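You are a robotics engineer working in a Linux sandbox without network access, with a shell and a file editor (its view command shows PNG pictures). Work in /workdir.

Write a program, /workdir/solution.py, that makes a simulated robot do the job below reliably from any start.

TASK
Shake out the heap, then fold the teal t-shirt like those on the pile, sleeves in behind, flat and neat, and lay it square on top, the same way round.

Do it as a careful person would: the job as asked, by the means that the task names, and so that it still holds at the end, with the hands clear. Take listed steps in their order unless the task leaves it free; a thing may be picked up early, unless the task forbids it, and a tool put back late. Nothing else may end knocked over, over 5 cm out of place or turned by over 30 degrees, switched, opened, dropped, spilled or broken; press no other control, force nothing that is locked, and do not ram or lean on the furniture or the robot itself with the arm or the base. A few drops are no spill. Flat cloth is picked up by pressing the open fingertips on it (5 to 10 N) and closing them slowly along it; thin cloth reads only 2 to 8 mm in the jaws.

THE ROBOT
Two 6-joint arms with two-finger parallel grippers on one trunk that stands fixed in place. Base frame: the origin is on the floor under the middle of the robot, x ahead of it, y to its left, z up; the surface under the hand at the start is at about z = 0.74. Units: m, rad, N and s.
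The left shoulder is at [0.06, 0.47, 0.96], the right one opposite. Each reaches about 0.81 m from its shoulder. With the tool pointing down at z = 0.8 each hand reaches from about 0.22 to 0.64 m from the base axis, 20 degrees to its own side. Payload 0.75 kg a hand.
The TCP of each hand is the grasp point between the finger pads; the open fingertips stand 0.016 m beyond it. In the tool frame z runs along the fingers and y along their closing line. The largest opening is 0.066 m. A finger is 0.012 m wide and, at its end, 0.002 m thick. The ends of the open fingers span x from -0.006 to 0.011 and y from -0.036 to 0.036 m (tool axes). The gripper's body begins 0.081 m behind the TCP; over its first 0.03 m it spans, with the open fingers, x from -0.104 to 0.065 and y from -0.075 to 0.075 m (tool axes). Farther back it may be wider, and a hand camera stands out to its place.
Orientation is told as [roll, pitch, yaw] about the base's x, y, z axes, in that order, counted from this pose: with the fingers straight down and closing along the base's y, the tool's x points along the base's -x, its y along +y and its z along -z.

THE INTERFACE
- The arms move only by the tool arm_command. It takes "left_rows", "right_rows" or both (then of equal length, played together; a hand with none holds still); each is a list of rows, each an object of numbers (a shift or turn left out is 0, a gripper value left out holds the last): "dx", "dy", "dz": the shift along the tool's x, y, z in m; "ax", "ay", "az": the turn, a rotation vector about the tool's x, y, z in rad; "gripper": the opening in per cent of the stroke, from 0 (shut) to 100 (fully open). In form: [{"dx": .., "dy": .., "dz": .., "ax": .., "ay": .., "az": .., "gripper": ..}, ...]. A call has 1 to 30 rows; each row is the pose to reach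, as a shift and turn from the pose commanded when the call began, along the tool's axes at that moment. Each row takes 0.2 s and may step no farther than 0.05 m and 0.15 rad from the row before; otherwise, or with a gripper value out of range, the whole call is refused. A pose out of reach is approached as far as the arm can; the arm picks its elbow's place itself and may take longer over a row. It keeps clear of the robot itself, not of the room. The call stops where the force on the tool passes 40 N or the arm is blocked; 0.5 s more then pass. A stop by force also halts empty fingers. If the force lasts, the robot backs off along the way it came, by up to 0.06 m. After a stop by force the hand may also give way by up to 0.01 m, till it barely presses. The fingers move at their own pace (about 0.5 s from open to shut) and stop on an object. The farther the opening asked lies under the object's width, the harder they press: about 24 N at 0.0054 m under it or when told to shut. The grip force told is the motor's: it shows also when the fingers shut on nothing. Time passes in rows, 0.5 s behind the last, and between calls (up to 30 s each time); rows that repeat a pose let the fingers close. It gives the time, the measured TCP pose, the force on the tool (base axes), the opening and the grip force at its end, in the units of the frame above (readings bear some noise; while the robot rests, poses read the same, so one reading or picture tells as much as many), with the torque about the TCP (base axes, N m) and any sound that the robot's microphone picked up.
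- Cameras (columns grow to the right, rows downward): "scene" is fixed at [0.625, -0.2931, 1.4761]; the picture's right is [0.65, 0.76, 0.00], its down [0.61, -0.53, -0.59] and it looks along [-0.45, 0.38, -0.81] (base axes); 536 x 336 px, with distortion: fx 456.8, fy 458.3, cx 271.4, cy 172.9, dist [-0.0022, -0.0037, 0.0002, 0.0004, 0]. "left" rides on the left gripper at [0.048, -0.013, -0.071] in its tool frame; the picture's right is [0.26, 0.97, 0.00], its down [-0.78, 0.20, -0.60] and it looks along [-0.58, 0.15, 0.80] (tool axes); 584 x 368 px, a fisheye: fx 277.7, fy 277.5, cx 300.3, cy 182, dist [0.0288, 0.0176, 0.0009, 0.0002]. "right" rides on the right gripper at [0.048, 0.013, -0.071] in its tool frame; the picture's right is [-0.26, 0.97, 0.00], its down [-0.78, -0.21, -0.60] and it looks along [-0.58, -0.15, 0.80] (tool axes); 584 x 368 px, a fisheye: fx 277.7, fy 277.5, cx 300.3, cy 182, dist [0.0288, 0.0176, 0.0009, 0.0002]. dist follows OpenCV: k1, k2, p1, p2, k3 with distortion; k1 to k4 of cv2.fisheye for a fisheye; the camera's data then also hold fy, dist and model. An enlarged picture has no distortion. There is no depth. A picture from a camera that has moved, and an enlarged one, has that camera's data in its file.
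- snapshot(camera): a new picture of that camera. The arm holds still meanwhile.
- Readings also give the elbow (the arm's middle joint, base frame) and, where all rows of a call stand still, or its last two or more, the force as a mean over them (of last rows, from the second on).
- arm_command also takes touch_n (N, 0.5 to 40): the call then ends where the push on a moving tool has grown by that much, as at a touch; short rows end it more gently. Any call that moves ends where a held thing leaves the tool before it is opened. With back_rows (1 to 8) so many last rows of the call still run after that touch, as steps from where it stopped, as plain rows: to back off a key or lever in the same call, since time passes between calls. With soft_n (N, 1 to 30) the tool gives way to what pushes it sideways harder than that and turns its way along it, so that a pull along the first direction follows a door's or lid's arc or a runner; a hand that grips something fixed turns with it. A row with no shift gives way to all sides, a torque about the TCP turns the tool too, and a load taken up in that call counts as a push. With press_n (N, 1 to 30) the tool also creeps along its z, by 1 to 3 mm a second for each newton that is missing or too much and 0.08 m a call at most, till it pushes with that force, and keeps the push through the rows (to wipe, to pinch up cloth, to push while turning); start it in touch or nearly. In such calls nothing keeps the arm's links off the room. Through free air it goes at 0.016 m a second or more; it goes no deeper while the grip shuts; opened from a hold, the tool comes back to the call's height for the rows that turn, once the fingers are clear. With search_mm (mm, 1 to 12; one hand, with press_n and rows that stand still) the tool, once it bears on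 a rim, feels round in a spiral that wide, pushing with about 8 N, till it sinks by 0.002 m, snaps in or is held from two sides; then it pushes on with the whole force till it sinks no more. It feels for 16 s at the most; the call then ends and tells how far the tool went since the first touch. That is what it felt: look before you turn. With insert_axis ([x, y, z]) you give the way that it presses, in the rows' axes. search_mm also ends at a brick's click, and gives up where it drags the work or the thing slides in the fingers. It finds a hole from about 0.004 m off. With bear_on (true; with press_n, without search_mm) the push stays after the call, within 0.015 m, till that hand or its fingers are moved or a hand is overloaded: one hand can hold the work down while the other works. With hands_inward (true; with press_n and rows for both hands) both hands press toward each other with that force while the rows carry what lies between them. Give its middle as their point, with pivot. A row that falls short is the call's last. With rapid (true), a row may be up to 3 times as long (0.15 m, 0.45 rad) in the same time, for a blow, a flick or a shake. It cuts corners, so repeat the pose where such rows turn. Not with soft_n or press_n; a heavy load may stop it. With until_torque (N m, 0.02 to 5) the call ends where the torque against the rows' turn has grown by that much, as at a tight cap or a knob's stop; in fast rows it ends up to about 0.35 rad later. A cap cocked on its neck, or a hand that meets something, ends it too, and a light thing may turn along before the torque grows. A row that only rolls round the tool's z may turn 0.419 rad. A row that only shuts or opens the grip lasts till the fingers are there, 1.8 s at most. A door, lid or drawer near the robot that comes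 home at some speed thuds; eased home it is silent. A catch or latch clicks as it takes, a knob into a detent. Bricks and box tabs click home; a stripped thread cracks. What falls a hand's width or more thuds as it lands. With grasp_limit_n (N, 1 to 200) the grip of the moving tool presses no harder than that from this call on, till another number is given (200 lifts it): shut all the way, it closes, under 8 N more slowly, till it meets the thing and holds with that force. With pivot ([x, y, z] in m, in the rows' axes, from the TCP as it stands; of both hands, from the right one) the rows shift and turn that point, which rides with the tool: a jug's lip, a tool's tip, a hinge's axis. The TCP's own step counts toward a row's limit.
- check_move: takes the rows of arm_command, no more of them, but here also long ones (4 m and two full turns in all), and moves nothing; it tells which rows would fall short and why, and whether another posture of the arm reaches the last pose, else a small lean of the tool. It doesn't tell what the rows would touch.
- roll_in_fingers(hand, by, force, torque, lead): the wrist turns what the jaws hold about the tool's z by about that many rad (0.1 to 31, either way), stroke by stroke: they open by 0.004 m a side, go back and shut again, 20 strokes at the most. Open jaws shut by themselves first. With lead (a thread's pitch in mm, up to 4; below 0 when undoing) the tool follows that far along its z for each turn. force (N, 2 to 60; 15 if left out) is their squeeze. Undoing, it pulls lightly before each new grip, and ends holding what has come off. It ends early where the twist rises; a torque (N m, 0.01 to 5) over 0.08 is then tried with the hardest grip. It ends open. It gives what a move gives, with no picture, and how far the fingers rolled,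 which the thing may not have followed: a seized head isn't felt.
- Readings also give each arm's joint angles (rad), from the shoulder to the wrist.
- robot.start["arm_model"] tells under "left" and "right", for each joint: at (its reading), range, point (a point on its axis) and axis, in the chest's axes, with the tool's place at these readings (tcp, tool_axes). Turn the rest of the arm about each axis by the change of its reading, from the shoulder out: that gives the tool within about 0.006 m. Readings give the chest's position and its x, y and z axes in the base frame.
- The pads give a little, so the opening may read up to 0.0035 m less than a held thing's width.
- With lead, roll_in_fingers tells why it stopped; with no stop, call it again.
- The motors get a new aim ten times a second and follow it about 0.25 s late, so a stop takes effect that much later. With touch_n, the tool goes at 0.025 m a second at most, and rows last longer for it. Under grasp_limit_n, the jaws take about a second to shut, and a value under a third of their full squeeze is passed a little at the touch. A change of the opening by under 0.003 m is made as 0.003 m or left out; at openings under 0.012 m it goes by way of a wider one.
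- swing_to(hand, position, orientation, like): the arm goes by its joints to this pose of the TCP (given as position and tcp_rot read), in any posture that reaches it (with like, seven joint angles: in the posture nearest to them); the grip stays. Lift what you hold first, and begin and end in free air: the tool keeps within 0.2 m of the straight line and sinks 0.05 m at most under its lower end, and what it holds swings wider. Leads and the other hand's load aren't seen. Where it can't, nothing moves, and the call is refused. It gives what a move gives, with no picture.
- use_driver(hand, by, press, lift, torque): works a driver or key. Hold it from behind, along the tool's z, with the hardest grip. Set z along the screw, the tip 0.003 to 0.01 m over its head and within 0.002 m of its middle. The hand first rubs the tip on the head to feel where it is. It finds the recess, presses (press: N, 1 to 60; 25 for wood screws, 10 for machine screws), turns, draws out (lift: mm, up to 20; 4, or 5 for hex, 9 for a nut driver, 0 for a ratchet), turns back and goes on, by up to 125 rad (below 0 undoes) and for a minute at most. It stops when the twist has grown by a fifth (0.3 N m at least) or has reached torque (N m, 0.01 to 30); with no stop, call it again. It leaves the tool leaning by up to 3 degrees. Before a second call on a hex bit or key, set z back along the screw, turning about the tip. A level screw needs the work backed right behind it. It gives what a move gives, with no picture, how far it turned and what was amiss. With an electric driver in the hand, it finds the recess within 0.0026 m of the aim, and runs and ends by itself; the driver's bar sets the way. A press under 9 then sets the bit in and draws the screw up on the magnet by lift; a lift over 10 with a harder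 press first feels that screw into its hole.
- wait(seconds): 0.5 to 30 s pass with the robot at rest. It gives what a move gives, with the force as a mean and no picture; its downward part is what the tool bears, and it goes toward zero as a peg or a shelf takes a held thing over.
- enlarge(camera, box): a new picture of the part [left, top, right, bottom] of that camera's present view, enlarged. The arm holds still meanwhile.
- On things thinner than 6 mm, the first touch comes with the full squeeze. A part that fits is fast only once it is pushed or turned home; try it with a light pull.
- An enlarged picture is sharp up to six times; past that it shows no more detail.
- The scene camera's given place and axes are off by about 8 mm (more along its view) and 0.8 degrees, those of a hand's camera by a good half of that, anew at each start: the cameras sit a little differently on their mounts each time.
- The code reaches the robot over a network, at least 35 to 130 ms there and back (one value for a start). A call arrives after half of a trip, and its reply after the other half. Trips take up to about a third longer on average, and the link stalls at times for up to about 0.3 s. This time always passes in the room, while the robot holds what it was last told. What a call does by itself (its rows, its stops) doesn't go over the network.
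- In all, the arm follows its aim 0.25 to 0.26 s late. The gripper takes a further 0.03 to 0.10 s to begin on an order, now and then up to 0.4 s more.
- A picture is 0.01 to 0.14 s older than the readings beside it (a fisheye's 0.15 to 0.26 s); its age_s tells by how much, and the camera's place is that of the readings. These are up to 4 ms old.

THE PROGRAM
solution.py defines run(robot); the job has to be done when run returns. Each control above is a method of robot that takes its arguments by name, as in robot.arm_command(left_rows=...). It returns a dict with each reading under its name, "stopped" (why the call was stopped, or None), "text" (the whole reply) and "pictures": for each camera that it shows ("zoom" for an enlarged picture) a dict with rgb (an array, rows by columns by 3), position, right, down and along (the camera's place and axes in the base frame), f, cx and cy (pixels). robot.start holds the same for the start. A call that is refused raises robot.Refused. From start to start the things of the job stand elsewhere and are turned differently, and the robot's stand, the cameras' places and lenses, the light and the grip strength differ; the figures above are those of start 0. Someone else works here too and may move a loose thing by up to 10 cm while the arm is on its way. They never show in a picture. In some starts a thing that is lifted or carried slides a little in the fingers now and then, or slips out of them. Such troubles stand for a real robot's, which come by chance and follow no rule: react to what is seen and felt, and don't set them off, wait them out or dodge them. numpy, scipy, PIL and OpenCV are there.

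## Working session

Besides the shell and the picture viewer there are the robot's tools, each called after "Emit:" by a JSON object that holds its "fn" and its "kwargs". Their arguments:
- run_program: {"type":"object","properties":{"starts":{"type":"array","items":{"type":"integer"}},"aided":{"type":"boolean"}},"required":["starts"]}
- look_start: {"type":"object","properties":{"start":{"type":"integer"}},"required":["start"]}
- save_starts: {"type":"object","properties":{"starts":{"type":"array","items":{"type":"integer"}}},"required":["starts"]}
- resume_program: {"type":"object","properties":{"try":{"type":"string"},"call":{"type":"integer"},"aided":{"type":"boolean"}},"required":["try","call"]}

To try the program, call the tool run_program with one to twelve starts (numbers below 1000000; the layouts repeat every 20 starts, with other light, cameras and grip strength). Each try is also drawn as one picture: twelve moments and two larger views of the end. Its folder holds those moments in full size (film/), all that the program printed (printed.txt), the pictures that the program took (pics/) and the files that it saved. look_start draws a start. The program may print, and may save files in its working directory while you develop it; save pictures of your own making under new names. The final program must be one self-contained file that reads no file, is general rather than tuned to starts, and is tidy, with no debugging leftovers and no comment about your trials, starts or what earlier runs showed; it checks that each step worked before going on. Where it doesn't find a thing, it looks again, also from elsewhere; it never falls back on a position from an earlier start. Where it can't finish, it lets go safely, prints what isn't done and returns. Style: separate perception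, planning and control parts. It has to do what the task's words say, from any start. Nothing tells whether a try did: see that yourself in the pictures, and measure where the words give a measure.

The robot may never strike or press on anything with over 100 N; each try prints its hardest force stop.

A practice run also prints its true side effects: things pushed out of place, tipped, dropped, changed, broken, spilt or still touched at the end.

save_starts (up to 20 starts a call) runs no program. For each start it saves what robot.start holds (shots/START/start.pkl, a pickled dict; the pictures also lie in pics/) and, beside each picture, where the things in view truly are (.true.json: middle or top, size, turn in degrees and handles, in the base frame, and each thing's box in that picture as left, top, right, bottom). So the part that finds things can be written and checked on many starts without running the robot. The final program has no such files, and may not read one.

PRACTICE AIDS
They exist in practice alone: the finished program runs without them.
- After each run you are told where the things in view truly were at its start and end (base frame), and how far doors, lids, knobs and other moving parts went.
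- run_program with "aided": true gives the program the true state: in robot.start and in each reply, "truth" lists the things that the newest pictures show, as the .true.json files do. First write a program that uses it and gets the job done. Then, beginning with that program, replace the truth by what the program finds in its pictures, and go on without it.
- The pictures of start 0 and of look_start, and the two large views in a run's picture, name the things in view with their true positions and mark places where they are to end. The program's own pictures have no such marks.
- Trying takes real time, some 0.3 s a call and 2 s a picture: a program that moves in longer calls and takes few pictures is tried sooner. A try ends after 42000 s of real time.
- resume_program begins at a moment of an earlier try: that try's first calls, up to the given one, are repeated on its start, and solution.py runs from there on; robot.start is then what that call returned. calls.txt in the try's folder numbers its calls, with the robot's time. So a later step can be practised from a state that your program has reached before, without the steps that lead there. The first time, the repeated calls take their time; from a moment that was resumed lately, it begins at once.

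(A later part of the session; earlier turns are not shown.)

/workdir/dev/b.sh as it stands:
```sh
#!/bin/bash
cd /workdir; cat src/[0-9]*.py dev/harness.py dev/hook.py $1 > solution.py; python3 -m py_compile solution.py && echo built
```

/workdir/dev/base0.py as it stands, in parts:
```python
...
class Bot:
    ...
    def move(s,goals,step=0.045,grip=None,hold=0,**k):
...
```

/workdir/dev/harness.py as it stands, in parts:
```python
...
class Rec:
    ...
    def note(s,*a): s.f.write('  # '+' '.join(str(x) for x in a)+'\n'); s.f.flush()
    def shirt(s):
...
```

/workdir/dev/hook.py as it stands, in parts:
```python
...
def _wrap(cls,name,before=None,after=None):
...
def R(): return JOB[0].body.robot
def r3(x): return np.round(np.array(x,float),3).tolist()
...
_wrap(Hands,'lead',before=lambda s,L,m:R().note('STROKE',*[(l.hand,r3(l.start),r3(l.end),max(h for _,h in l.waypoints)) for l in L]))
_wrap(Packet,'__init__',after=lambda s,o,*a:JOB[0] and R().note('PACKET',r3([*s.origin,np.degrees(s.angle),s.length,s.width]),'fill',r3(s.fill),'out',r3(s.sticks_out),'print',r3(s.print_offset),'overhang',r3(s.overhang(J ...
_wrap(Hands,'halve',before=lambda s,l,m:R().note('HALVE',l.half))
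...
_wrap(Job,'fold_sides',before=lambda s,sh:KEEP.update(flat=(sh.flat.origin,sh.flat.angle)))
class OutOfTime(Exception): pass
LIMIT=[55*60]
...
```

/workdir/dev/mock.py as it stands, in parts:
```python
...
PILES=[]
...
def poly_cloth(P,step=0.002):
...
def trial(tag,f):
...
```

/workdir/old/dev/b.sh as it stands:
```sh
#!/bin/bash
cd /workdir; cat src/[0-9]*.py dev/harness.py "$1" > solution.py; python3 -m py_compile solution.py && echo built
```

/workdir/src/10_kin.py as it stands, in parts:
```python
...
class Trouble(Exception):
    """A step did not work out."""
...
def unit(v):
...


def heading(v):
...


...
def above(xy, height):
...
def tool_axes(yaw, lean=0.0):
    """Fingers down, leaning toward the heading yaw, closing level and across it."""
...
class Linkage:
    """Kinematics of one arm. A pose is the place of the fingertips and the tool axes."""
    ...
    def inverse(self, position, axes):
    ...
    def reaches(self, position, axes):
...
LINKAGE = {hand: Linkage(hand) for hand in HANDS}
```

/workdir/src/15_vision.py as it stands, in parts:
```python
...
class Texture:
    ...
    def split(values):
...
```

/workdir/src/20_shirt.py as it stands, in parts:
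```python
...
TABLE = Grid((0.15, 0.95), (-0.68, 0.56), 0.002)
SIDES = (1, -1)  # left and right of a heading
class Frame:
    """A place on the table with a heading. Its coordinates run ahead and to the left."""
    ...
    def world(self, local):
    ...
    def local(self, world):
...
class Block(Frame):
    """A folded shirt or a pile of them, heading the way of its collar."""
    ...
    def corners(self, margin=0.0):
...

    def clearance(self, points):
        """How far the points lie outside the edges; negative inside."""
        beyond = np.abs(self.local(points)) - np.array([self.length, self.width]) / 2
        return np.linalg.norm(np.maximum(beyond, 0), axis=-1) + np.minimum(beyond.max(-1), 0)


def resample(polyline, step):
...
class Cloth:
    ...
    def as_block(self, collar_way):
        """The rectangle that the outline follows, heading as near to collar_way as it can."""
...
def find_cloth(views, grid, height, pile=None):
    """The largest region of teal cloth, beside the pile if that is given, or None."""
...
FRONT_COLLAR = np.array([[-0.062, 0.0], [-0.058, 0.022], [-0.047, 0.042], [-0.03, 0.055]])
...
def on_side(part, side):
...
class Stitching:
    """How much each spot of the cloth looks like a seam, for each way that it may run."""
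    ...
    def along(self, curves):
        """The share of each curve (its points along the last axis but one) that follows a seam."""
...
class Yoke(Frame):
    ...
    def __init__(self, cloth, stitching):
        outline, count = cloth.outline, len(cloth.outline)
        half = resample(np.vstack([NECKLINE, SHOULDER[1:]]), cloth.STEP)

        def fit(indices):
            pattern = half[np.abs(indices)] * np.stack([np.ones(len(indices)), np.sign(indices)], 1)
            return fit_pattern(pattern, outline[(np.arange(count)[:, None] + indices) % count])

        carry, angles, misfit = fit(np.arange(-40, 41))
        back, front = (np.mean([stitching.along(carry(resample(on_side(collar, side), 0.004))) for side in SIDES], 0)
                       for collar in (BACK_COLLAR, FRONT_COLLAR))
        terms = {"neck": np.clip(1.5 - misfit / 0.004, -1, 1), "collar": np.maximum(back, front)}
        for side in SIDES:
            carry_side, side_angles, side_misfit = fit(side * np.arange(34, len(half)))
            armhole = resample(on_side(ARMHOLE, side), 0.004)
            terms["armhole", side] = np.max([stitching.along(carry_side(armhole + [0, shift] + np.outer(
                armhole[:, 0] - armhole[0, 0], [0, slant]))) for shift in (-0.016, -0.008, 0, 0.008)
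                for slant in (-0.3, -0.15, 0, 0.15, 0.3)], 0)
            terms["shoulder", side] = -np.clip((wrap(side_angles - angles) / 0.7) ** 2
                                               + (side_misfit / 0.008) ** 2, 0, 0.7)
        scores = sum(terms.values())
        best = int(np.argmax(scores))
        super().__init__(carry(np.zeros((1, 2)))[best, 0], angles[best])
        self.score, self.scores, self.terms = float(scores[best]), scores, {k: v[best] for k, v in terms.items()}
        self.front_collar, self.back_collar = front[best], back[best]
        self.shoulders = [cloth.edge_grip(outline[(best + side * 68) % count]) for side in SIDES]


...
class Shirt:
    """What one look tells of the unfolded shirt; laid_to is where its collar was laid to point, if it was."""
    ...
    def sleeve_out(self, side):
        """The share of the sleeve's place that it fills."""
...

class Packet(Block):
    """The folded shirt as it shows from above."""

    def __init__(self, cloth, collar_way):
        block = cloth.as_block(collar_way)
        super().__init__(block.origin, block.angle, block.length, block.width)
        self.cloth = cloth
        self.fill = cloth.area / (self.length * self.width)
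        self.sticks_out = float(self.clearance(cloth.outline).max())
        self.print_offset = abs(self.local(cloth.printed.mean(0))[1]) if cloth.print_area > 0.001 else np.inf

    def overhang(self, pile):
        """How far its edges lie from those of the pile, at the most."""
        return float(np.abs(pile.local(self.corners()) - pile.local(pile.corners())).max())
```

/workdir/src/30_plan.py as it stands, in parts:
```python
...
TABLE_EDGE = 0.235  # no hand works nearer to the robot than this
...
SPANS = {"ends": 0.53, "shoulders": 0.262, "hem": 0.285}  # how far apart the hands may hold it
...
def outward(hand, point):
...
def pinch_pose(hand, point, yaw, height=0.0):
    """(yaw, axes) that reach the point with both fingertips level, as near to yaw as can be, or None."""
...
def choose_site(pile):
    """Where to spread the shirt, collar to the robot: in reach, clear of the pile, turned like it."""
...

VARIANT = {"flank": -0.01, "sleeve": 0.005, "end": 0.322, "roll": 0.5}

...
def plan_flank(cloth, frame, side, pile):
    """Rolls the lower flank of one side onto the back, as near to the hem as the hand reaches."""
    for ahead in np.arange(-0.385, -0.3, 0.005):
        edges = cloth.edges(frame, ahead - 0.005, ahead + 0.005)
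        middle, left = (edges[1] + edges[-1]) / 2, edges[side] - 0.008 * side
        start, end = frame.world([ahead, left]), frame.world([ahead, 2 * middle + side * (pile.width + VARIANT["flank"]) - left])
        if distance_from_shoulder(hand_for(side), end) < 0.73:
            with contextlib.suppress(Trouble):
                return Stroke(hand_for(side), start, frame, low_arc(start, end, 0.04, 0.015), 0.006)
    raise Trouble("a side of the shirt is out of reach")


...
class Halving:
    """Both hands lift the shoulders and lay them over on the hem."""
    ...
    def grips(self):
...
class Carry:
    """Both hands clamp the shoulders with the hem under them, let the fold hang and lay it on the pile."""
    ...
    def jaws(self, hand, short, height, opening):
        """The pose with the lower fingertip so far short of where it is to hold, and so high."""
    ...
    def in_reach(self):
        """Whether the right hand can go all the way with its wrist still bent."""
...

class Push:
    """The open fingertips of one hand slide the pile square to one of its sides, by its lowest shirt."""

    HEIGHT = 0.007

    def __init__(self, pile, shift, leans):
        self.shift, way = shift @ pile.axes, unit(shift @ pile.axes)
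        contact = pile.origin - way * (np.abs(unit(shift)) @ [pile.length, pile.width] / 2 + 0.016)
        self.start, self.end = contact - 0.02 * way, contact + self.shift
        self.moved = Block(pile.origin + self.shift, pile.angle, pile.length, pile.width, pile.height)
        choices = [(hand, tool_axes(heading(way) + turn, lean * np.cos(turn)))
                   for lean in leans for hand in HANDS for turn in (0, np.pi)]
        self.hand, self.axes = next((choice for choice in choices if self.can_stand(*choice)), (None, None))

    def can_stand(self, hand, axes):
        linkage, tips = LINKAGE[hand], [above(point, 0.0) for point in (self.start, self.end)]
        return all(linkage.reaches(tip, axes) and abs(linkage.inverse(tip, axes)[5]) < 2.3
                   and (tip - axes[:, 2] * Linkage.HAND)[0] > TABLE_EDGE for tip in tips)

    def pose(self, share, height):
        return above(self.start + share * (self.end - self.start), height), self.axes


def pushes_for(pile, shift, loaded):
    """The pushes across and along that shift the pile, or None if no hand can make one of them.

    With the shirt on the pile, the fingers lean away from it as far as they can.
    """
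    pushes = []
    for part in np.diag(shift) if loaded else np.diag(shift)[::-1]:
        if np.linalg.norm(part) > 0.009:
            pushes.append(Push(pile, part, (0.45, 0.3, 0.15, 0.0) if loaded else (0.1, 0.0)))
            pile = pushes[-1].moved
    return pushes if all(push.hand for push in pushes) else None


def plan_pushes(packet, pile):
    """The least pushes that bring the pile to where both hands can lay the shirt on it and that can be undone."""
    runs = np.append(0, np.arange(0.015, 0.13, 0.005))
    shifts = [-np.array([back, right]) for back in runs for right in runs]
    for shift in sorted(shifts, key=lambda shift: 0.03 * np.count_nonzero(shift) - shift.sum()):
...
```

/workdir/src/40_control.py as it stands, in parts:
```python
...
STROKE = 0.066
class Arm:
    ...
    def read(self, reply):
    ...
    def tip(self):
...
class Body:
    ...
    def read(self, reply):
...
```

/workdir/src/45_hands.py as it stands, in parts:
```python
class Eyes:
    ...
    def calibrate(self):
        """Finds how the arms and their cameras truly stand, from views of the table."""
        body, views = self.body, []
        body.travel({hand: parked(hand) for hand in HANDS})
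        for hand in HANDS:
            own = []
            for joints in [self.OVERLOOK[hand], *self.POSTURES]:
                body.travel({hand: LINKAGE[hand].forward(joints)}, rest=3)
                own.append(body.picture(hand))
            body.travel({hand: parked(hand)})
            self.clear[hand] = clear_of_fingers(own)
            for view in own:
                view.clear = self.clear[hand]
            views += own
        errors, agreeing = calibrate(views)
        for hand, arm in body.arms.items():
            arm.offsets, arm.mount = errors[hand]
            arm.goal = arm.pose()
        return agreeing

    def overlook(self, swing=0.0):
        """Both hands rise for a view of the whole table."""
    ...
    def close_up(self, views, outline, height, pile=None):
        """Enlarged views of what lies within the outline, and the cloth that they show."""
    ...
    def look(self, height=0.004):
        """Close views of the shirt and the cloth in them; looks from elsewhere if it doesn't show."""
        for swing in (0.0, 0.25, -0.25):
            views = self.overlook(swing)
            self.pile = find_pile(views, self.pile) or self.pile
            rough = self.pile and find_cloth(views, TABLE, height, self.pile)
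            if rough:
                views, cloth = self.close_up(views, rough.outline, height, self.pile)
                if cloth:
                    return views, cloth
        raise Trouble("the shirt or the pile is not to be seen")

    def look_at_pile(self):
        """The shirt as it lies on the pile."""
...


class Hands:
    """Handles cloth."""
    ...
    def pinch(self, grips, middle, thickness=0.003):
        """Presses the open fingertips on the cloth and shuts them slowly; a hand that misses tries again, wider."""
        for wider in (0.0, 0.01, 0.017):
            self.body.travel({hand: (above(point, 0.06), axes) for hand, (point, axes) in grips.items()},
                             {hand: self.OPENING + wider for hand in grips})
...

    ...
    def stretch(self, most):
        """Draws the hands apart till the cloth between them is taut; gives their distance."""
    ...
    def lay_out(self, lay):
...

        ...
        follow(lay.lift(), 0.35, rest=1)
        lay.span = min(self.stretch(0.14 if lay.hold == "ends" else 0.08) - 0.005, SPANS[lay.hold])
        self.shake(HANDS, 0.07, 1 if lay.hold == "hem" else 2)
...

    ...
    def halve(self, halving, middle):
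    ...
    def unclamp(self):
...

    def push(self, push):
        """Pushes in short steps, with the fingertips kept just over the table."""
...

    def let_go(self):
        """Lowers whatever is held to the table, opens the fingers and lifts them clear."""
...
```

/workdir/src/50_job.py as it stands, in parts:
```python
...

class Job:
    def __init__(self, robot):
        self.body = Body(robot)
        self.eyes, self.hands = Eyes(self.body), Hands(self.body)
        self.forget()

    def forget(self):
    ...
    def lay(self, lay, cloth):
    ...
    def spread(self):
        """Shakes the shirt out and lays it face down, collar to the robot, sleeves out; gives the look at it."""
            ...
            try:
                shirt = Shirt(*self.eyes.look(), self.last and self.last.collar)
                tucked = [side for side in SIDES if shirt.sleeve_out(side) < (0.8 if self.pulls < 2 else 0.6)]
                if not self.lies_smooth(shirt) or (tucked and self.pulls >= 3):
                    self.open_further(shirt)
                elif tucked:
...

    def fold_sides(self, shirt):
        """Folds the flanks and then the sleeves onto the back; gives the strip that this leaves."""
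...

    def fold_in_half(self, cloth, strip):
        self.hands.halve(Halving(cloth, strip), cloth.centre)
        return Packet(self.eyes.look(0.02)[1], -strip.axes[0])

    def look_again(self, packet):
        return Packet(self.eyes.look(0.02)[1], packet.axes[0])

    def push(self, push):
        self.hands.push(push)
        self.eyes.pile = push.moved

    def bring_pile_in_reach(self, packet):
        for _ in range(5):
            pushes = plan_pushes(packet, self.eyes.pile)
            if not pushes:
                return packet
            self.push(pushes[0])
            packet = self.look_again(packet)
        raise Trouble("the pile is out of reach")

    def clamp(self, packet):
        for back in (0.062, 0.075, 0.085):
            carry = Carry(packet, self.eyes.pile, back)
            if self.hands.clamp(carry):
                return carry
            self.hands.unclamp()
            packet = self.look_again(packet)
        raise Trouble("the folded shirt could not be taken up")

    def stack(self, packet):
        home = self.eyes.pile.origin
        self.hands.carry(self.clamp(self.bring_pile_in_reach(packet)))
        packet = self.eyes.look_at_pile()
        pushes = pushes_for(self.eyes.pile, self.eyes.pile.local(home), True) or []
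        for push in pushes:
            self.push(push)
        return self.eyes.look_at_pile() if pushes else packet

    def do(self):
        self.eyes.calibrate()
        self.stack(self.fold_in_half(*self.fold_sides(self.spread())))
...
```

View /workdir/m.png

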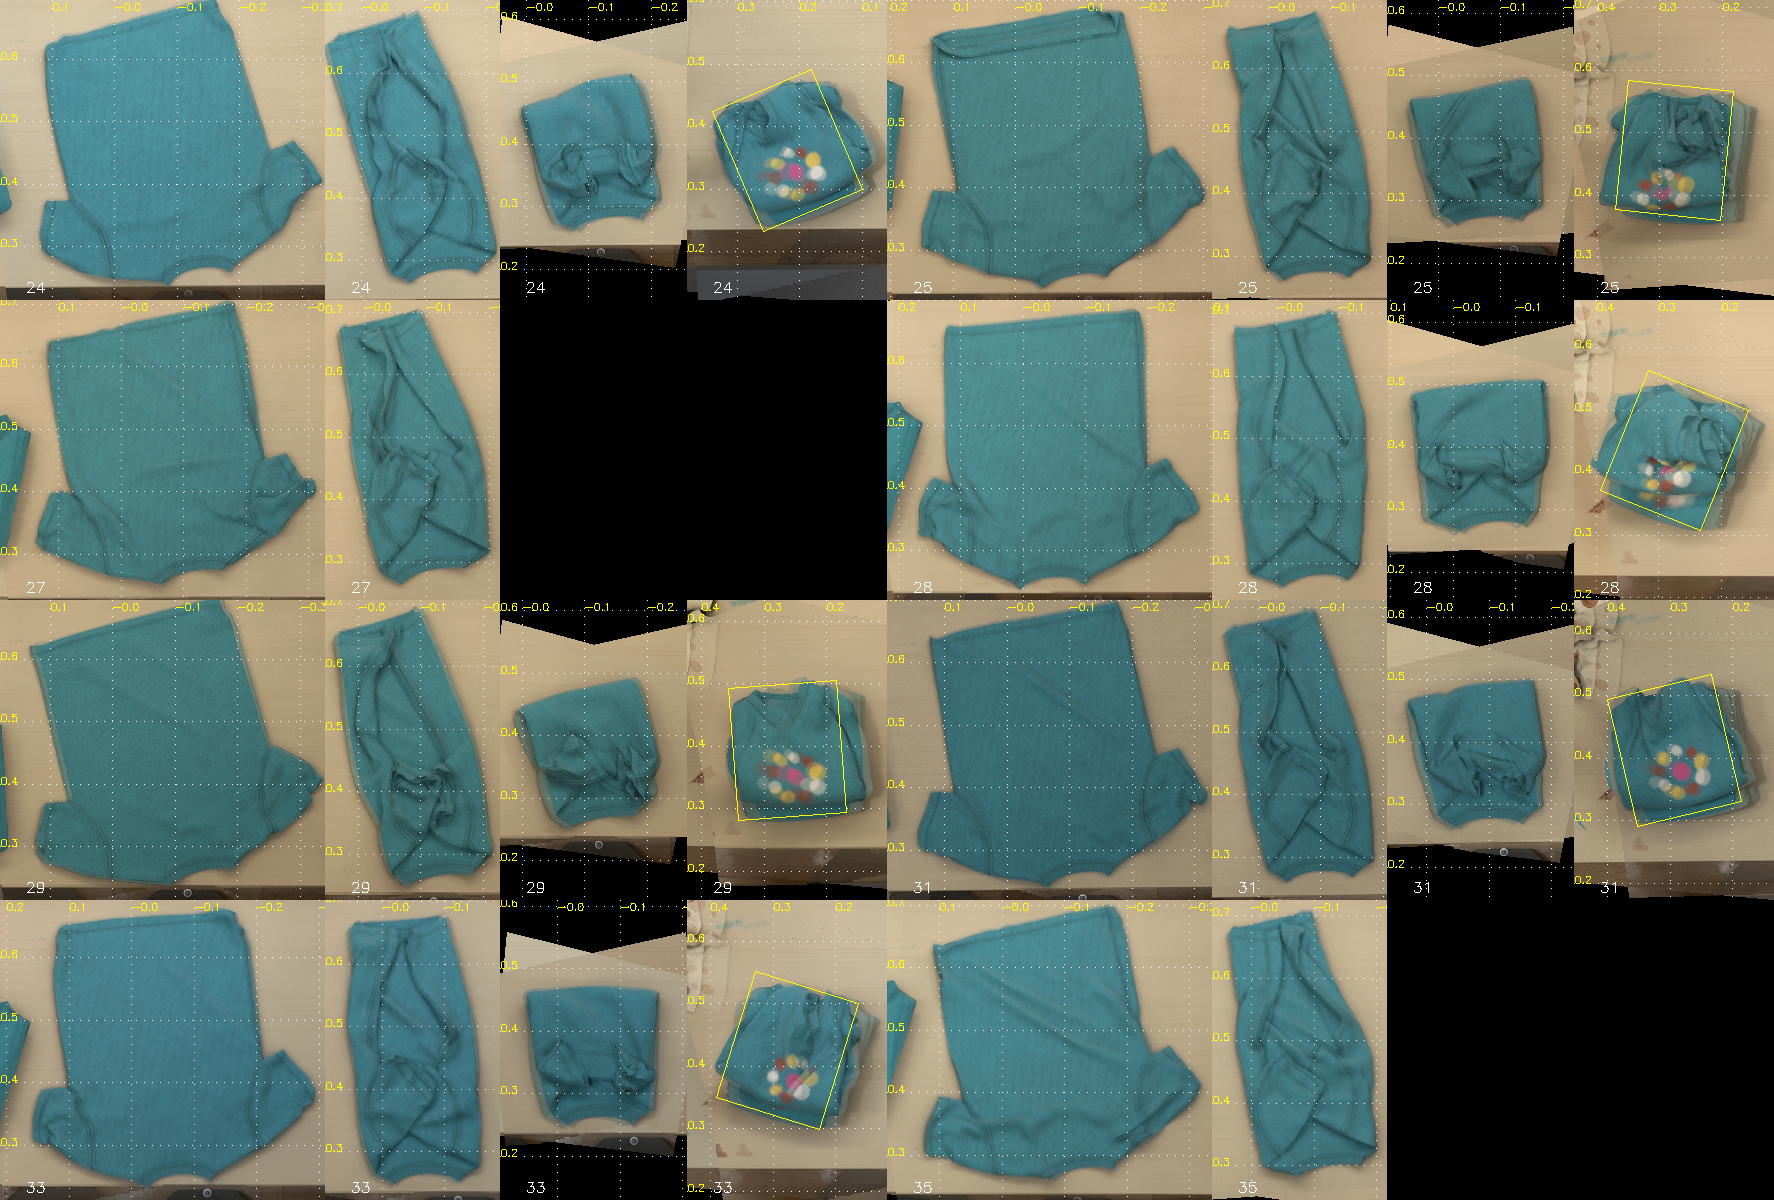

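```bash
cd /workdir; cp -r src old/v050; python3 - <<'E'
import re
def sub(f,a,b):
    s=open(f).read(); assert s.count(a)==1,(f,a,s.count(a)); open(f,'w').write(s.replace(a,b))
f='src/20_shirt.py'
s=open(f).read(); i=s.index('class Packet(Block)')
open(f,'w').write(s[:i]+'''class Packet(Block):
    """The folded shirt as it shows from above, its edges at the given height."""

    def __init__(self, views, cloth, collar_way, height):
        block = cloth.as_block(collar_way)
        super().__init__(block.origin, block.angle, block.length, block.width, height)
        self.cloth = cloth
        self.fill = cloth.area / (self.length * self.width)
        self.sticks_out = float(self.clearance(cloth.outline).max())
        self.print_offset = abs(self.local(cloth.printed.mean(0))[1]) if cloth.print_area > 0.001 else np.inf
        collar = resample(np.vstack([on_side(FRONT_COLLAR, -1)[:0:-1], FRONT_COLLAR]), 0.004)
        places = np.mgrid[-0.02:0.021:0.004, -0.04:0.041:0.004].reshape(2, -1).T + [self.length / 2, 0]
        seams = Stitching(views, cloth, height - 0.008).along(self.world(collar + places[:, None]))
        self.collar = float(seams.max())
        self.collar_offset = abs(places[seams > self.collar - 0.03, 1].mean())

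    def overhang(self, pile):
        """How far its edges lie from those of the pile, at the most."""
        return float(np.abs(pile.local(self.corners()) - pile.local(pile.corners(0.003))).max())

    def faults(self, pile, slack, stacked=False):
        """How it differs from the shirts of the pile by more than is neat; slack widens each limit."""
        longer, wider = self.length - pile.length - 0.012, self.width - pile.width - 0.01
        found = {
            "it is not of the pile's size": max(abs(longer), abs(wider)) > 0.017 + slack,
            "it is not square": self.fill < 0.92 - 4 * slack,
            "a part of it sticks out": self.sticks_out > 0.012 + slack / 2,
            "its collar does not show on top": self.collar < 0.35 - 10 * slack,
            "its front is off the middle": max(self.collar_offset, self.print_offset) > 0.018 + slack,
            "it does not lie square on the pile": stacked and self.overhang(pile) > 0.018 + slack}
        return [fault for fault, holds in found.items() if holds]
''')
f='src/30_plan.py'
s=open(f).read(); i=s.index('class Push:')
open(f,'w').write(s[:i]+'''class Push:
    """The open fingertips of one hand slide the pile square to one of its sides, by its lowest shirt."""

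    HEIGHT = 0.007

    def __init__(self, pile, shift, loaded, margin=0.0):
        self.shift, way = shift @ pile.axes, unit(shift @ pile.axes)
        contact = pile.origin - way * (np.abs(unit(shift)) @ [pile.length, pile.width] / 2 + 0.016)
        self.start, self.end = contact - 0.02 * way, contact + self.shift
        self.moved = Block(pile.origin + self.shift, pile.angle, pile.length, pile.width, pile.height)
        leans = (0.45, 0.3, 0.15, 0.0) if loaded else (0.1, 0.0, -0.2)  # away from a shirt on the pile
        choices = [(hand, tool_axes(heading(way) + turn, lean * np.cos(turn)))
                   for lean in leans for hand in HANDS for turn in (0, np.pi)]
        self.hand, self.axes = next((choice for choice in choices if self.can_stand(*choice, margin)), (None, None))

    def can_stand(self, hand, axes, margin):
        linkage, tips = LINKAGE[hand], [above(point, 0.0) for point in (self.start, self.end)]
        return all(linkage.reaches(tip, axes) and abs(linkage.inverse(tip, axes)[5]) < 2.3
                   and (tip - axes[:, 2] * Linkage.HAND)[0] > TABLE_EDGE - 0.01 + margin for tip in tips)

    def pose(self, share, height):
        return above(self.start + share * (self.end - self.start), height), self.axes


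def pushes_for(pile, shift, loaded, margin=0.0):
    """The pushes along and across that shift the pile; one that no hand can make has no hand."""
    pushes = []
    for part in np.diag(shift) if loaded else np.diag(shift)[::-1]:
        if np.linalg.norm(part) > 0.012:
            pushes.append(Push(pile, part, loaded, margin))
            pile = pushes[-1].moved if pushes[-1].hand else pile
    return pushes


def plan_push(packet, pile):
    """The next of the least pushes that bring the pile in reach of both hands and that can be undone.

    None if the pile is in reach.
    """
    def shifted(shift):
        return Block(pile.world(shift), pile.angle, pile.length, pile.width, pile.height)

    if Carry(packet, pile).in_reach():
        return None
    runs = np.append(0, np.arange(0.015, 0.13, 0.005))
    shifts = sorted((-np.array(pair) for pair in itertools.product(runs, runs) if any(pair)),
                    key=lambda shift: 0.03 * np.count_nonzero(shift) - shift.sum())
    for room, spare, margin in ((0.045, 0.006, 0.025), (0.03, 0.0, 0.01)):
        for shift in shifts:
            if (shifted(shift).clearance(packet.cloth.outline).min() > room
                    and Carry(packet, shifted(shift - spare * unit(shift))).in_reach()):
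                pushes = pushes_for(pile, shift, False) + pushes_for(shifted(shift), -shift, True, margin)
                if all(push.hand for push in pushes):
                    return pushes[0]
    raise Trouble("the pile is out of reach")
''')
sub(f,'for ahead in np.arange(-0.385, -0.3, 0.005):','for ahead in np.arange(VARIANT["pinch"], -0.28, 0.005):')
sub(f,'VARIANT = {"flank"','VARIANT = {"pinch": -0.385, "flank"')
f='src/45_hands.py'
sub(f,'''        for swing in (0.0, 0.25, -0.25):
            cloth = self.close_up(self.overlook(swing), self.pile.corners(0.05), self.pile.height + 0.022)[1]
            if cloth:
                return Packet(cloth, self.pile.axes[0])
''','''        height = self.pile.height + 0.022
        for swing in (0.0, 0.25, -0.25):
            views, cloth = self.close_up(self.overlook(swing), self.pile.corners(0.05), height)
            if cloth:
                return Packet(views, cloth, self.pile.axes[0], height)
''')
sub(f,'''    def look_at_pile(self):''','''    def look_at_packet(self, collar_way):
        """The folded shirt as it lies on the table."""
        return Packet(*self.look(0.02), collar_way, 0.02)

    def look_at_pile(self):''')
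sub(f,'''        lay.span = min(self.stretch(0.14 if lay.hold == "ends" else 0.08) - 0.005, SPANS[lay.hold])''',
'''        lay.span = min(self.stretch(min(SPANS[lay.hold] - lay.span, 0.1)) - 0.005, SPANS[lay.hold])''')
sub(f,'''    def push(self, push):''','''    def take_off(self, packet):
        """The left hand lifts the shirt straight off the pile and lets it down on the table."""
        grip, end = pinch_pose("left", packet.origin, outward("left", packet.origin)), np.array([0.45, -0.07])
        if grip is None:
            raise Trouble("the pile is out of reach")
        self.pinch({"left": (packet.origin, grip[1])}, packet.origin, packet.height)
        self.body.move({"left": [(above(packet.origin, 0.5), None)]}, 0.15)
        axes = tool_axes(outward("left", end))
        self.body.move({"left": [(above(end, 0.45), axes), (above(end, 0.06), axes)]})
        self.body.move({"left": [(above(end, height), axes) for height in (0.05, 0.2)]}, 0.1, {"left": STROKE})

    def push(self, push):''')
sub(f,'''(above(point, 0.06), axes) for hand, (point, axes) in grips.items()},''','''(above(point, 0.055 + thickness), axes) for hand, (point, axes) in grips.items()},''')
f='src/50_job.py'
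s=open(f).read(); i=s.index('    def fold_in_half')
open(f,'w').write(s[:i]+'''    def fold_in_half(self, cloth, strip):
        self.hands.halve(Halving(cloth, strip), cloth.centre)
        return self.eyes.look_at_packet(-strip.axes[0])

    def push(self, push):
        self.hands.push(push)
        self.eyes.pile = push.moved

    def bring_pile_in_reach(self, packet):
        for _ in range(6):
            push = plan_push(packet, self.eyes.pile)
            if push is None:
                return packet
            self.home = self.home or self.eyes.pile
            self.push(push)
            packet = self.eyes.look_at_packet(packet.axes[0])
        raise Trouble("the pile is out of reach")

    def put_pile_back(self):
        """Slides the pile to where it was found; tells whether that took a push."""
        pile, home, self.home = self.eyes.pile, self.home or self.eyes.pile, None
        pushes = [push for push in pushes_for(pile, pile.local(home.origin), True) if push.hand]
        for push in pushes:
            self.push(push)
        return bool(pushes)

    def clamp(self, packet):
        for back in (0.062, 0.075, 0.085):
            carry = Carry(packet, self.eyes.pile, back)
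            if self.hands.clamp(carry):
                return carry
            self.hands.unclamp()
            packet = self.eyes.look_at_packet(packet.axes[0])
        raise Trouble("the folded shirt could not be taken up")

    def attempt(self, slack, last):
        """Folds the shirt and stacks it; gives what is amiss. Only the last attempt leaves that on the pile."""
        packet = self.fold_in_half(*self.fold_sides(self.spread()))
        faults = packet.faults(self.eyes.pile, slack)
        if faults and not last:
            return faults
        self.hands.carry(self.clamp(self.bring_pile_in_reach(packet)))
        self.put_pile_back()
        packet = self.eyes.look_at_pile()
        faults = packet.faults(self.eyes.pile, slack + 0.005, stacked=True)
        if faults and not last:
            self.hands.take_off(packet)
        return faults

    def do(self):
        """Does the job, from the start again if it turns out badly; gives what is amiss in the end."""
        self.eyes.calibrate()
        for number, slack in enumerate(self.SLACKS, 1):
            try:
                faults = self.attempt(slack, number == len(self.SLACKS))
            except Trouble as trouble:
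                faults = [str(trouble)]
                self.hands.let_go()
                self.put_pile_back()
            if not faults:
                break
            self.forget()
        return faults


def run(robot):
    job = Job(robot)
    try:
        faults = job.do()
    except Trouble as trouble:
        job.hands.let_go()
        faults = [str(trouble)]
    if faults:
        print(f"Not done: the shirt is not neatly on the pile, as {' and '.join(faults)}.")
    else:
        print("The shirt lies folded on the pile.")
''')
sub(f,'''class Job:
''','''class Job:
    SLACKS = (0.0, 0.002, 0.004, 0.006)  # how much less exacting each attempt is

''')
sub(f,'''Hands(self.body)
''','''Hands(self.body)
        self.home = None  # the pile as it lay before it was slid nearer
''')
E
grep -B3 -A1 'TROUBLE' runs/048_start34/log.txt | cut -c1-300; grep -h -A1 'touch_n' runs/048_start2[458]/log.txt | grep touch_n | cut -c1-250
```

```text
78 arm_command t=123.7 real=35 rapid=True | l n=9 [0.4192, 0.0817, 1.2018] F=[2.5, -3.1, 3.0] w=0.0043 | r n=9 [0.4301, -0.3306, 1.2021] F=[-0.4, 0.2, -0.3] w=0.0043 
79 arm_command t=124.7 real=11  | l n=2 [0.4176, 0.0883, 1.2005] F=[3.2, -3.8, 2.0] w=0.0043 | r n=2 [0.4307, -0.336, 1.1993] F=[3.3, 1.4, 2.9] w=0.0043 
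80 arm_command t=128.2 real=39 touch_n=4 STOP=stopped in row 4 (left hand): the held thing left the tool; the commanded pose is now the measured one | l n=4 [0.4173, 0.1504, 1.2042] F=[-1.0, 0.8, -1.3] w=0.0 | r n=4 [0.4295, -0.3969, 1.2008] F=[-0.9, 1.2, -3.6] w=0.0043 stopped in row 4 (left hand):
  # TROUBLE <run_path>.Trouble: the cloth is not in the fingers
81 arm_command t=129.5 real=11 rapid=True | l n=4 [0.3063, 0.4372, 1.1382] F=[1.8, -0.1, 1.0] w=0.0 
--
161 arm_command t=259.2 real=35 rapid=True | l n=10 [0.3917, 0.0022, 1.2215] F=[3.2, -5.1, 2.2] w=0.0059 | r n=10 [0.4511, -0.2401, 1.2204] F=[1.9, 2.9, 2.5] w=0.0043 
162 arm_command t=260.2 real=11  | l n=2 [0.3892, 0.0098, 1.2232] F=[3.7, -4.1, 2.2] w=0.0059 | r n=2 [0.452, -0.2448, 1.217] F=[3.0, 2.8, 2.9] w=0.0043 
163 arm_command t=262.3 real=22 touch_n=4 STOP=stopped in row 3 (left hand): the held thing left the tool; the commanded pose is now the measured one | l n=4 [0.381, 0.0369, 1.2258] F=[-0.4, 0.3, -0.7] w=0.0 | r n=4 [0.46, -0.2714, 1.2171] F=[0.9, 0.4, 0.7] w=0.0043 stopped in row 3 (left hand): the
  # TROUBLE <run_path>.Trouble: the cloth is not in the fingers
164 arm_command t=264.1 real=14 rapid=True | l n=5 [0.3088, 0.4335, 1.1405] F=[1.9, -1.3, 1.0] w=0.0 
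--
240 arm_command t=397.1 real=18 rapid=True | l n=9 [0.3569, 0.0375, 1.223] F=[2.5, -3.5, 0.8] w=0.0039 | r n=9 [0.4873, -0.1674, 1.2169] F=[1.2, 2.6, 0.4] w=0.0031 
241 arm_command t=398.0 real=6  | l n=2 [0.3534, 0.0424, 1.223] F=[2.9, -5.3, 3.2] w=0.0039 | r n=2 [0.4887, -0.1692, 1.2171] F=[0.4, 2.7, 0.0] w=0.0031 
242 arm_command t=399.8 real=10 touch_n=4 STOP=stopped in row 3 (right hand): the force on the tool changed by as much as was asked; the commanded pose now lies on the row's line, as far along as the tool got | l n=4 [0.3423, 0.0576, 1.221] F=[-2.4, 2.8, -2.9] w=0.0 | r n=4 [0.4917, -0.1737, 1.2169]
  # TROUBLE <run_path>.Trouble: the cloth is not in the fingers
243 arm_command t=401.3 real=8 rapid=True | l n=5 [0.31, 0.438, 1.1385] F=[0.6, 0.9, 1.8] w=0.0 
78 arm_command t=124.3 real=37 touch_n=4 STOP=stopped in row 4 (right hand): the force on the tool changed by as much as was asked; the commanded pose now lies on the row's line, as far along as the tool got | l n=4 [0.408, 0.1543, 1.2022] F=[-1.9, -
96 arm_command t=149.6 real=17 touch_n=4 STOP=stopped in row 3 (right hand): the force on the tool changed by as much as was asked; the commanded pose now lies on the row's line, as far along as the tool got | l n=4 [0.348, 0.0614, 1.2133] F=[-0.4, 0
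113 arm_command t=174.3 real=11 touch_n=4 STOP=stopped in row 2 (left hand): the force on the tool changed by as much as was asked; the commanded pose now lies on the row's line, as far along as the tool got | l n=4 [0.3877, 0.0343, 1.2158] F=[-1.0, 
131 arm_command t=201.2 real=15 touch_n=4 STOP=stopped in row 4 (right hand): the force on the tool changed by as much as was asked; the commanded pose now lies on the row's line, as far along as the tool got | l n=4 [0.3811, 0.0814, 1.2536] F=[-1.5,
79 arm_command t=128.7 real=29 touch_n=4 STOP=stopped in row 3 (right hand): the force on the tool changed by as much as was asked; the commanded pose now lies on the row's line, as far along as the tool got | l n=4 [0.4163, 0.1488, 1.2068] F=[-2.1, 
98 arm_command t=155.9 real=21 touch_n=4 | l n=4 [0.4026, 0.1076, 1.265] F=[2.8, -5.2, 2.3] w=0.0018 | r n=4 [0.4348, -0.2239, 1.2595] F=[2.4, 3.9, 2.8] w=0.0025 
116 arm_command t=184.7 real=21 touch_n=4 STOP=stopped in row 4 (right hand): the force on the tool changed by as much as was asked; the commanded pose now lies on the row's line, as far along as the tool got | l n=4 [0.4023, 0.1019, 1.2583] F=[1.1, 
169 arm_command t=259.1 real=22 touch_n=4 STOP=stopped in row 4 (left hand): the force on the tool changed by as much as was asked; the commanded pose now lies on the row's line, as far along as the tool got | l n=4 [0.4005, 0.104, 1.2567] F=[-1.8, 0
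78 arm_command t=126.8 real=34 touch_n=4 STOP=stopped in row 4 (left hand): the force on the tool changed by as much as was asked; the commanded pose now lies on the row's line, as far along as the tool got | l n=4 [0.4097, 0.1624, 1.2033] F=[0.8, -3
96 arm_command t=152.1 real=20 touch_n=4 STOP=stopped in row 3 (right hand): the force on the tool changed by as much as was asked; the commanded pose now lies on the row's line, as far along as the tool got | l n=4 [0.351, 0.0679, 1.2161] F=[-1.1, 0
112 arm_command t=176.9 real=21 touch_n=4 STOP=stopped in row 4 (right hand): the force on the tool changed by as much as was asked; the commanded pose now lies on the row's line, as far along as the tool got | l n=4 [0.3976, 0.0837, 1.2165] F=[-2.4,
130 arm_command t=204.1 real=18 touch_n=4 | l n=4 [0.4046, 0.1083, 1.2561] F=[3.1, -5.3, 2.1] w=0.002 | r n=4 [0.438, -0.2199, 1.2631] F=[2.2, 5.3, 2.9] w=0.0023 
```

```bash
cd /workdir; python3 - <<'E'
def sub(f,a,b):
    s=open(f).read(); assert s.count(a)==1,(f,a,s.count(a)); open(f,'w').write(s.replace(a,b))
f='src/20_shirt.py'
sub(f,'''    def clearance(self, points):''','''    def placed(self, origin, turn=0.0):
        return Block(origin, self.angle + turn, self.length, self.width, self.height)

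    def clearance(self, points):''')
sub(f,'''        self.score, self.scores, self.terms = float(scores[best]), scores, {k: v[best] for k, v in terms.items()}''',
'''        self.score, self.terms = float(scores[best]), {name: values[best] for name, values in terms.items()}''')
f='src/30_plan.py'
sub(f,'''Block(pile.origin + self.shift, pile.angle, pile.length, pile.width, pile.height)''','pile.placed(pile.origin + self.shift)')
sub(f,'''Block(pile.world(shift), pile.angle, pile.length, pile.width, pile.height)''','pile.placed(pile.world(shift))')
s=open(f).read(); open(f,'w').write(s+'''

def plan_push_back(pile, home):
    """The next push that brings the pile back to its place, or None."""
    return next((push for push in pushes_for(pile, pile.local(home), True) if push.hand), None)
''')
f='src/45_hands.py'
sub(f,'self.stretch(min(SPANS[lay.hold] - lay.span, 0.1))','self.stretch(min(SPANS[lay.hold] - lay.span - 0.008, 0.1))')
sub(f,'''    def look_at_packet(self''','''    def area_beside_pile(self):
        cloth = find_cloth(self.overlook(), TABLE, 0.004, self.pile)
        return cloth.area if cloth else 0.0

    def look_at_packet(self''')
sub(f,'''from views of the table."""''','''from views of the table; tells if that worked."""''')
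sub(f,'''        return agreeing
''','''        return agreeing > 0.6
''')
f='src/50_job.py'
s=open(f).read(); i=s.index('    def put_pile_back')
open(f,'w').write(s[:i]+'''    def put_pile_back(self):
        """Slides the pile, with what lies on it, to where it was found; gives the last look at its top."""
        top = self.eyes.look_at_pile()
        for _ in range(4):
            pile, before = self.eyes.pile, top
            push = self.home and plan_push_back(pile, self.home.origin)
            if push is None:
                break
            self.push(push)
            top = self.eyes.look_at_pile()
            seen = pile.placed(top.world(before.local(pile.origin)), top.angle - before.angle)
            if np.linalg.norm(seen.origin - push.moved.origin) < 0.04:
                self.eyes.pile = seen
        if self.home and np.linalg.norm(self.eyes.pile.origin - self.home.origin) < 0.04:
            self.home = None
        return top

    def clamp(self, packet):
        for back in (0.062, 0.075, 0.085):
            carry = Carry(packet, self.eyes.pile, back)
            if self.hands.clamp(carry):
                return carry
            self.hands.unclamp()
            packet = self.eyes.look_at_packet(packet.axes[0])
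        raise Trouble("the folded shirt could not be taken up")

    def stack(self, packet):
        """Lays the folded shirt on the pile; gives the look at it there."""
        carry = self.clamp(self.bring_pile_in_reach(packet))
        self.carried = True
        self.hands.carry(carry)
        return self.put_pile_back()

    def unstack(self):
        """Takes the shirt off the pile if it got there."""
        for _ in range(3):
            self.carried = self.carried and self.eyes.area_beside_pile() < 0.015
            if not self.carried:
                return
            self.hands.take_off(self.eyes.look_at_pile())
        raise Trouble("the shirt could not be taken off the pile")

    def attempt(self, slack, last):
        """Folds the shirt and, if it is neat or this is the last attempt, stacks it; gives what is amiss."""
        self.unstack()
        self.forget()
        packet = self.fold_in_half(*self.fold_sides(self.spread()))
        faults = packet.faults(self.eyes.pile, slack)
        if faults and not last:
            return faults
        return self.stack(packet).faults(self.eyes.pile, slack + 0.005, stacked=True)

    def recover(self):
        self.hands.let_go()
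        if self.home:
            self.put_pile_back()

    def do(self):
        """Does the job, from the start again where it turns out badly; gives what is amiss in the end."""
        if not (self.eyes.calibrate() or self.eyes.calibrate()):
            raise Trouble("the cameras could not be calibrated")
        for slack in self.SLACKS:
            try:
                faults = self.attempt(slack, slack == self.SLACKS[-1])
            except Trouble as trouble:
                faults = [str(trouble)]
                self.recover()
            if not faults:
                break
        return faults + ["the pile is not back in its place"] * bool(self.home)


def run(robot):
    job = Job(robot)
    try:
        faults = job.do()
    except Trouble as trouble:
        job.hands.let_go()
        faults = [str(trouble)]
    if faults:
        print(f"Not done: folding the shirt neatly onto the pile ({'; '.join(faults)}).")
    else:
        print("The shirt lies folded on the pile.")
''')
sub(f,'''was slid nearer
''','''was slid nearer
        self.carried = False  # whether the shirt may lie on the pile
''')
sub(f,'''            try:
                shirt = Shirt(*self.eyes.look(), self.last and self.last.collar)
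                tucked = [side for side in SIDES if shirt.sleeve_out(side) < (0.8 if self.pulls < 2 else 0.6)]
''','''            shirt = Shirt(*self.eyes.look(), self.last and self.last.collar)
            tucked = [side for side in SIDES if shirt.sleeve_out(side) < (0.8 if self.pulls < 2 else 0.6)]
            try:
''')
f='dev/hook.py'
sub(f,"'print',r3(s.print_offset),","'print',r3(s.print_offset),'collar',r3([s.collar,s.collar_offset]),'wmax',r3(np.ptp(s.local(s.cloth.outline)[:,1])),")
sub(f,"class OutOfTime","""_wrap(Packet,'faults',after=lambda s,o,*a,**k:R().note('FAULTS',o))
_wrap(Job,'attempt',before=lambda s,*a:R().note('ATTEMPT',a))
_wrap(Hands,'take_off',before=lambda s,*a:R().note('TAKEOFF'))
_calibrate=calibrate
def calibrate(v):
    o=_calibrate(v); R().note('agreeing',round(o[1],3)); return o
class OutOfTime""")
E
cat > dev/need.py <<'E'
exec(open('/workdir/dev/mock.py').read().split('if __name__')[0])
for i,pile in enumerate(PILES):
    site=choose_site(pile); site=Frame(site.world([-0.02,0]),site.angle); t0=time.time()
    pk=Block(site.world([-0.26,0]),site.angle+np.pi,0.215,0.2); pk.cloth=poly_cloth(pk.corners()); P=[]; m=pile
    try:
        while p:=plan_push(pk,m): P.append(p); m=p.moved
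    except Trouble: print(i,'none'); continue
    B=[]; b=m
    while p:=plan_push_back(b,pile.origin): B.append(p); b=p.moved
    c=Carry(pk,m); tip,ax=c.jaws('left',0,0,0.008)
    print(i,pile.origin,round(np.degrees(pile.angle)),pile.local(m.origin),len(P),len(B),b.origin-pile.origin,'zone',round(m.clearance(tip[:2]+0.11*-unit(ax[:2,2])),3),round(time.time()-t0,1))
    trial('carry',lambda H:(H.clamp(c),H.carry(c)))
    for p in P+B: trial('push',lambda H:H.push(p))
    q=pile.placed(pile.origin); q.height=0.058
    trial('off',lambda H:H.take_off(q))
E
python3 dev/need.py
```

```text
0 [0.407 0.291] 15 [ 0.   -0.09] 1 1 [0. 0.] zone 0.015 0.1
1 [0.45  0.252] 8 [-0.   -0.06] 1 1 [-0.  0.] zone -0.002 0.0
2 [0.475 0.264] -17 [ 0.    -0.035] 1 1 [0. 0.] zone -0.007 0.0
3 [0.47  0.241] 25 [-0.08  0.  ] 1 1 [0. 0.] zone 0.041 0.1
4 [0.428 0.276] 19 [-0.045 -0.05 ] 2 2 [0. 0.] zone 0.034 0.3
5 [0.471 0.277] -4 [-0.015 -0.06 ] 2 2 [0. 0.] zone -0.003 0.2
6 [0.465 0.288] -3 [ 0.   -0.07] 1 1 [0. 0.] zone -0.007 0.2
7 [0.418 0.252] -11 [0. 0.] 0 0 [0. 0.] zone 0.029 0.0
8 [0.433 0.272] -14 [-0.    -0.025] 1 1 [0. 0.] zone 0.012 0.0
9 [0.388 0.261] 5 [-0.    -0.015] 1 1 [0. 0.] zone 0.055 0.0
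10 [0.45  0.281] 31 [-0.095 -0.03 ] 2 2 [0. 0.] zone 0.05 0.5
11 [0.412 0.29 ] 13 [-0.    -0.085] 1 1 [-0.  0.] zone 0.012 0.1
12 [0.442 0.287] -4 [ 0.   -0.06] 1 1 [0. 0.] zone 0.005 0.1
13 [0.425 0.279] -15 [ 0.    -0.025] 1 1 [0. 0.] zone 0.022 0.0
14 [0.407 0.251] 8 [ 0.    -0.025] 1 1 [0. 0.] zone 0.043 0.0
15 [0.469 0.253] -16 [-0.    -0.025] 1 1 [0. 0.] zone 0.009 0.0
16 [0.422 0.276] -22 [-0.    -0.015] 1 1 [0. 0.] zone 0.04 0.0
17 [0.473 0.298] -9 [-0.015 -0.07 ] 2 2 [0. 0.] zone -0.013 0.3
18 [0.45  0.282] 25 [-0.09 -0.03] 2 2 [0. 0.] zone 0.056 0.5
19 [0.471 0.303] 0 [-0.015 -0.09 ] 2 2 [0. 0.] zone -0.013 0.4
```

```bash
cd /workdir; python3 - <<'E'
import glob,re
for d in sorted(glob.glob('runs/03[456]_*')+glob.glob('runs/048*')):
    P=[]
    for l in open(d+'/log.txt'):
        if '# PUSH' in l or '# CLAMP' in l or '# PACKET' in l: break
        if '# LOOK' in l:
            m=re.search(r'\[\(\[([\d.]+), ([\d.]+)\]',l)
            if m: P.append((float(m[1]),float(m[2])))
    if P:
        j=max(((a[0]-P[0][0])**2+(a[1]-P[0][1])**2)**.5 for a in P)
        print(d[5:],P[0],round(j,3),end=' | ')
E
cat > dev/v51.py <<'E'
def vary(n):
    VARIANT.update([dict(pinch=-0.36,flank=-0.01),dict(pinch=-0.335,flank=-0.01),dict(pinch=-0.31,flank=-0.01)][n%3])
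    Job.SLACKS=(0.0,); LIMIT[0]=60*60
E
dev/b.sh dev/v51.py; grep -n "truth" dev/hook.py | cut -c1-80
```

```text
034_start0 (0.411, 0.292) 0.0 | 034_start1 (0.454, 0.253) 0.0 | 034_start10 (0.453, 0.283) 0.0 | 034_start16 (0.426, 0.275) 0.0 | 034_start17 (0.477, 0.297) 0.0 | 034_start18 (0.454, 0.284) 0.0 | 034_start19 (0.475, 0.303) 0.0 | 034_start2 (0.479, 0.263) 0.0 | 034_start3 (0.474, 0.243) 0.001 | 034_start5 (0.475, 0.277) 0.002 | 034_start8 (0.437, 0.271) 0.0 | 034_start9 (0.392, 0.261) 0.0 | 035_start0 (0.411, 0.292) 0.0 | 035_start1 (0.454, 0.253) 0.006 | 035_start10 (0.453, 0.283) 0.0 | 035_start11 (0.416, 0.291) 0.001 | 035_start2 (0.479, 0.263) 0.001 | 035_start3 (0.474, 0.243) 0.0 | 035_start4 (0.432, 0.277) 0.0 | 035_start5 (0.475, 0.277) 0.025 | 035_start6 (0.469, 0.288) 0.011 | 035_start7 (0.422, 0.251) 0.002 | 035_start8 (0.437, 0.271) 0.0 | 035_start9 (0.392, 0.261) 0.0 | 036_start12 (0.446, 0.287) 0.0 | 036_start13 (0.429, 0.278) 0.0 | 036_start14 (0.411, 0.252) 0.0 | 036_start15 (0.473, 0.252) 0.02 | 036_start16 (0.426, 0.275) 0.006 | 036_start17 (0.477, 0.297) 0.015 | 036_start18 (0.454, 0.284) 0.0 | 036_start19 (0.475, 0.303) 0.0 | 036_start20 (0.411, 0.292) 0.0 | 036_start21 (0.454, 0.253) 0.0 | 036_start22 (0.479, 0.263) 0.0 | 036_start23 (0.475, 0.243) 0.002 | 048_start24 (0.432, 0.277) 0.0 | 048_start25 (0.475, 0.276) 0.0 | 048_start26 (0.469, 0.288) 0.0 | 048_start27 (0.422, 0.251) 0.0 | 048_start28 (0.437, 0.271) 0.006 | 048_start29 (0.392, 0.261) 0.0 | 048_start30 (0.453, 0.283) 0.0 | 048_start31 (0.416, 0.291) 0.0 | 048_start32 (0.446, 0.287) 0.0 | 048_start33 (0.429, 0.278) 0.0 | 048_start34 (0.411, 0.252) 0.0 | 048_start35 (0.473, 0.252) 0.0 | built
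30:    r.note('LOOK',r.n,'area',c and round(c.area,4),'pile',r3([*p.origin,np.de
```

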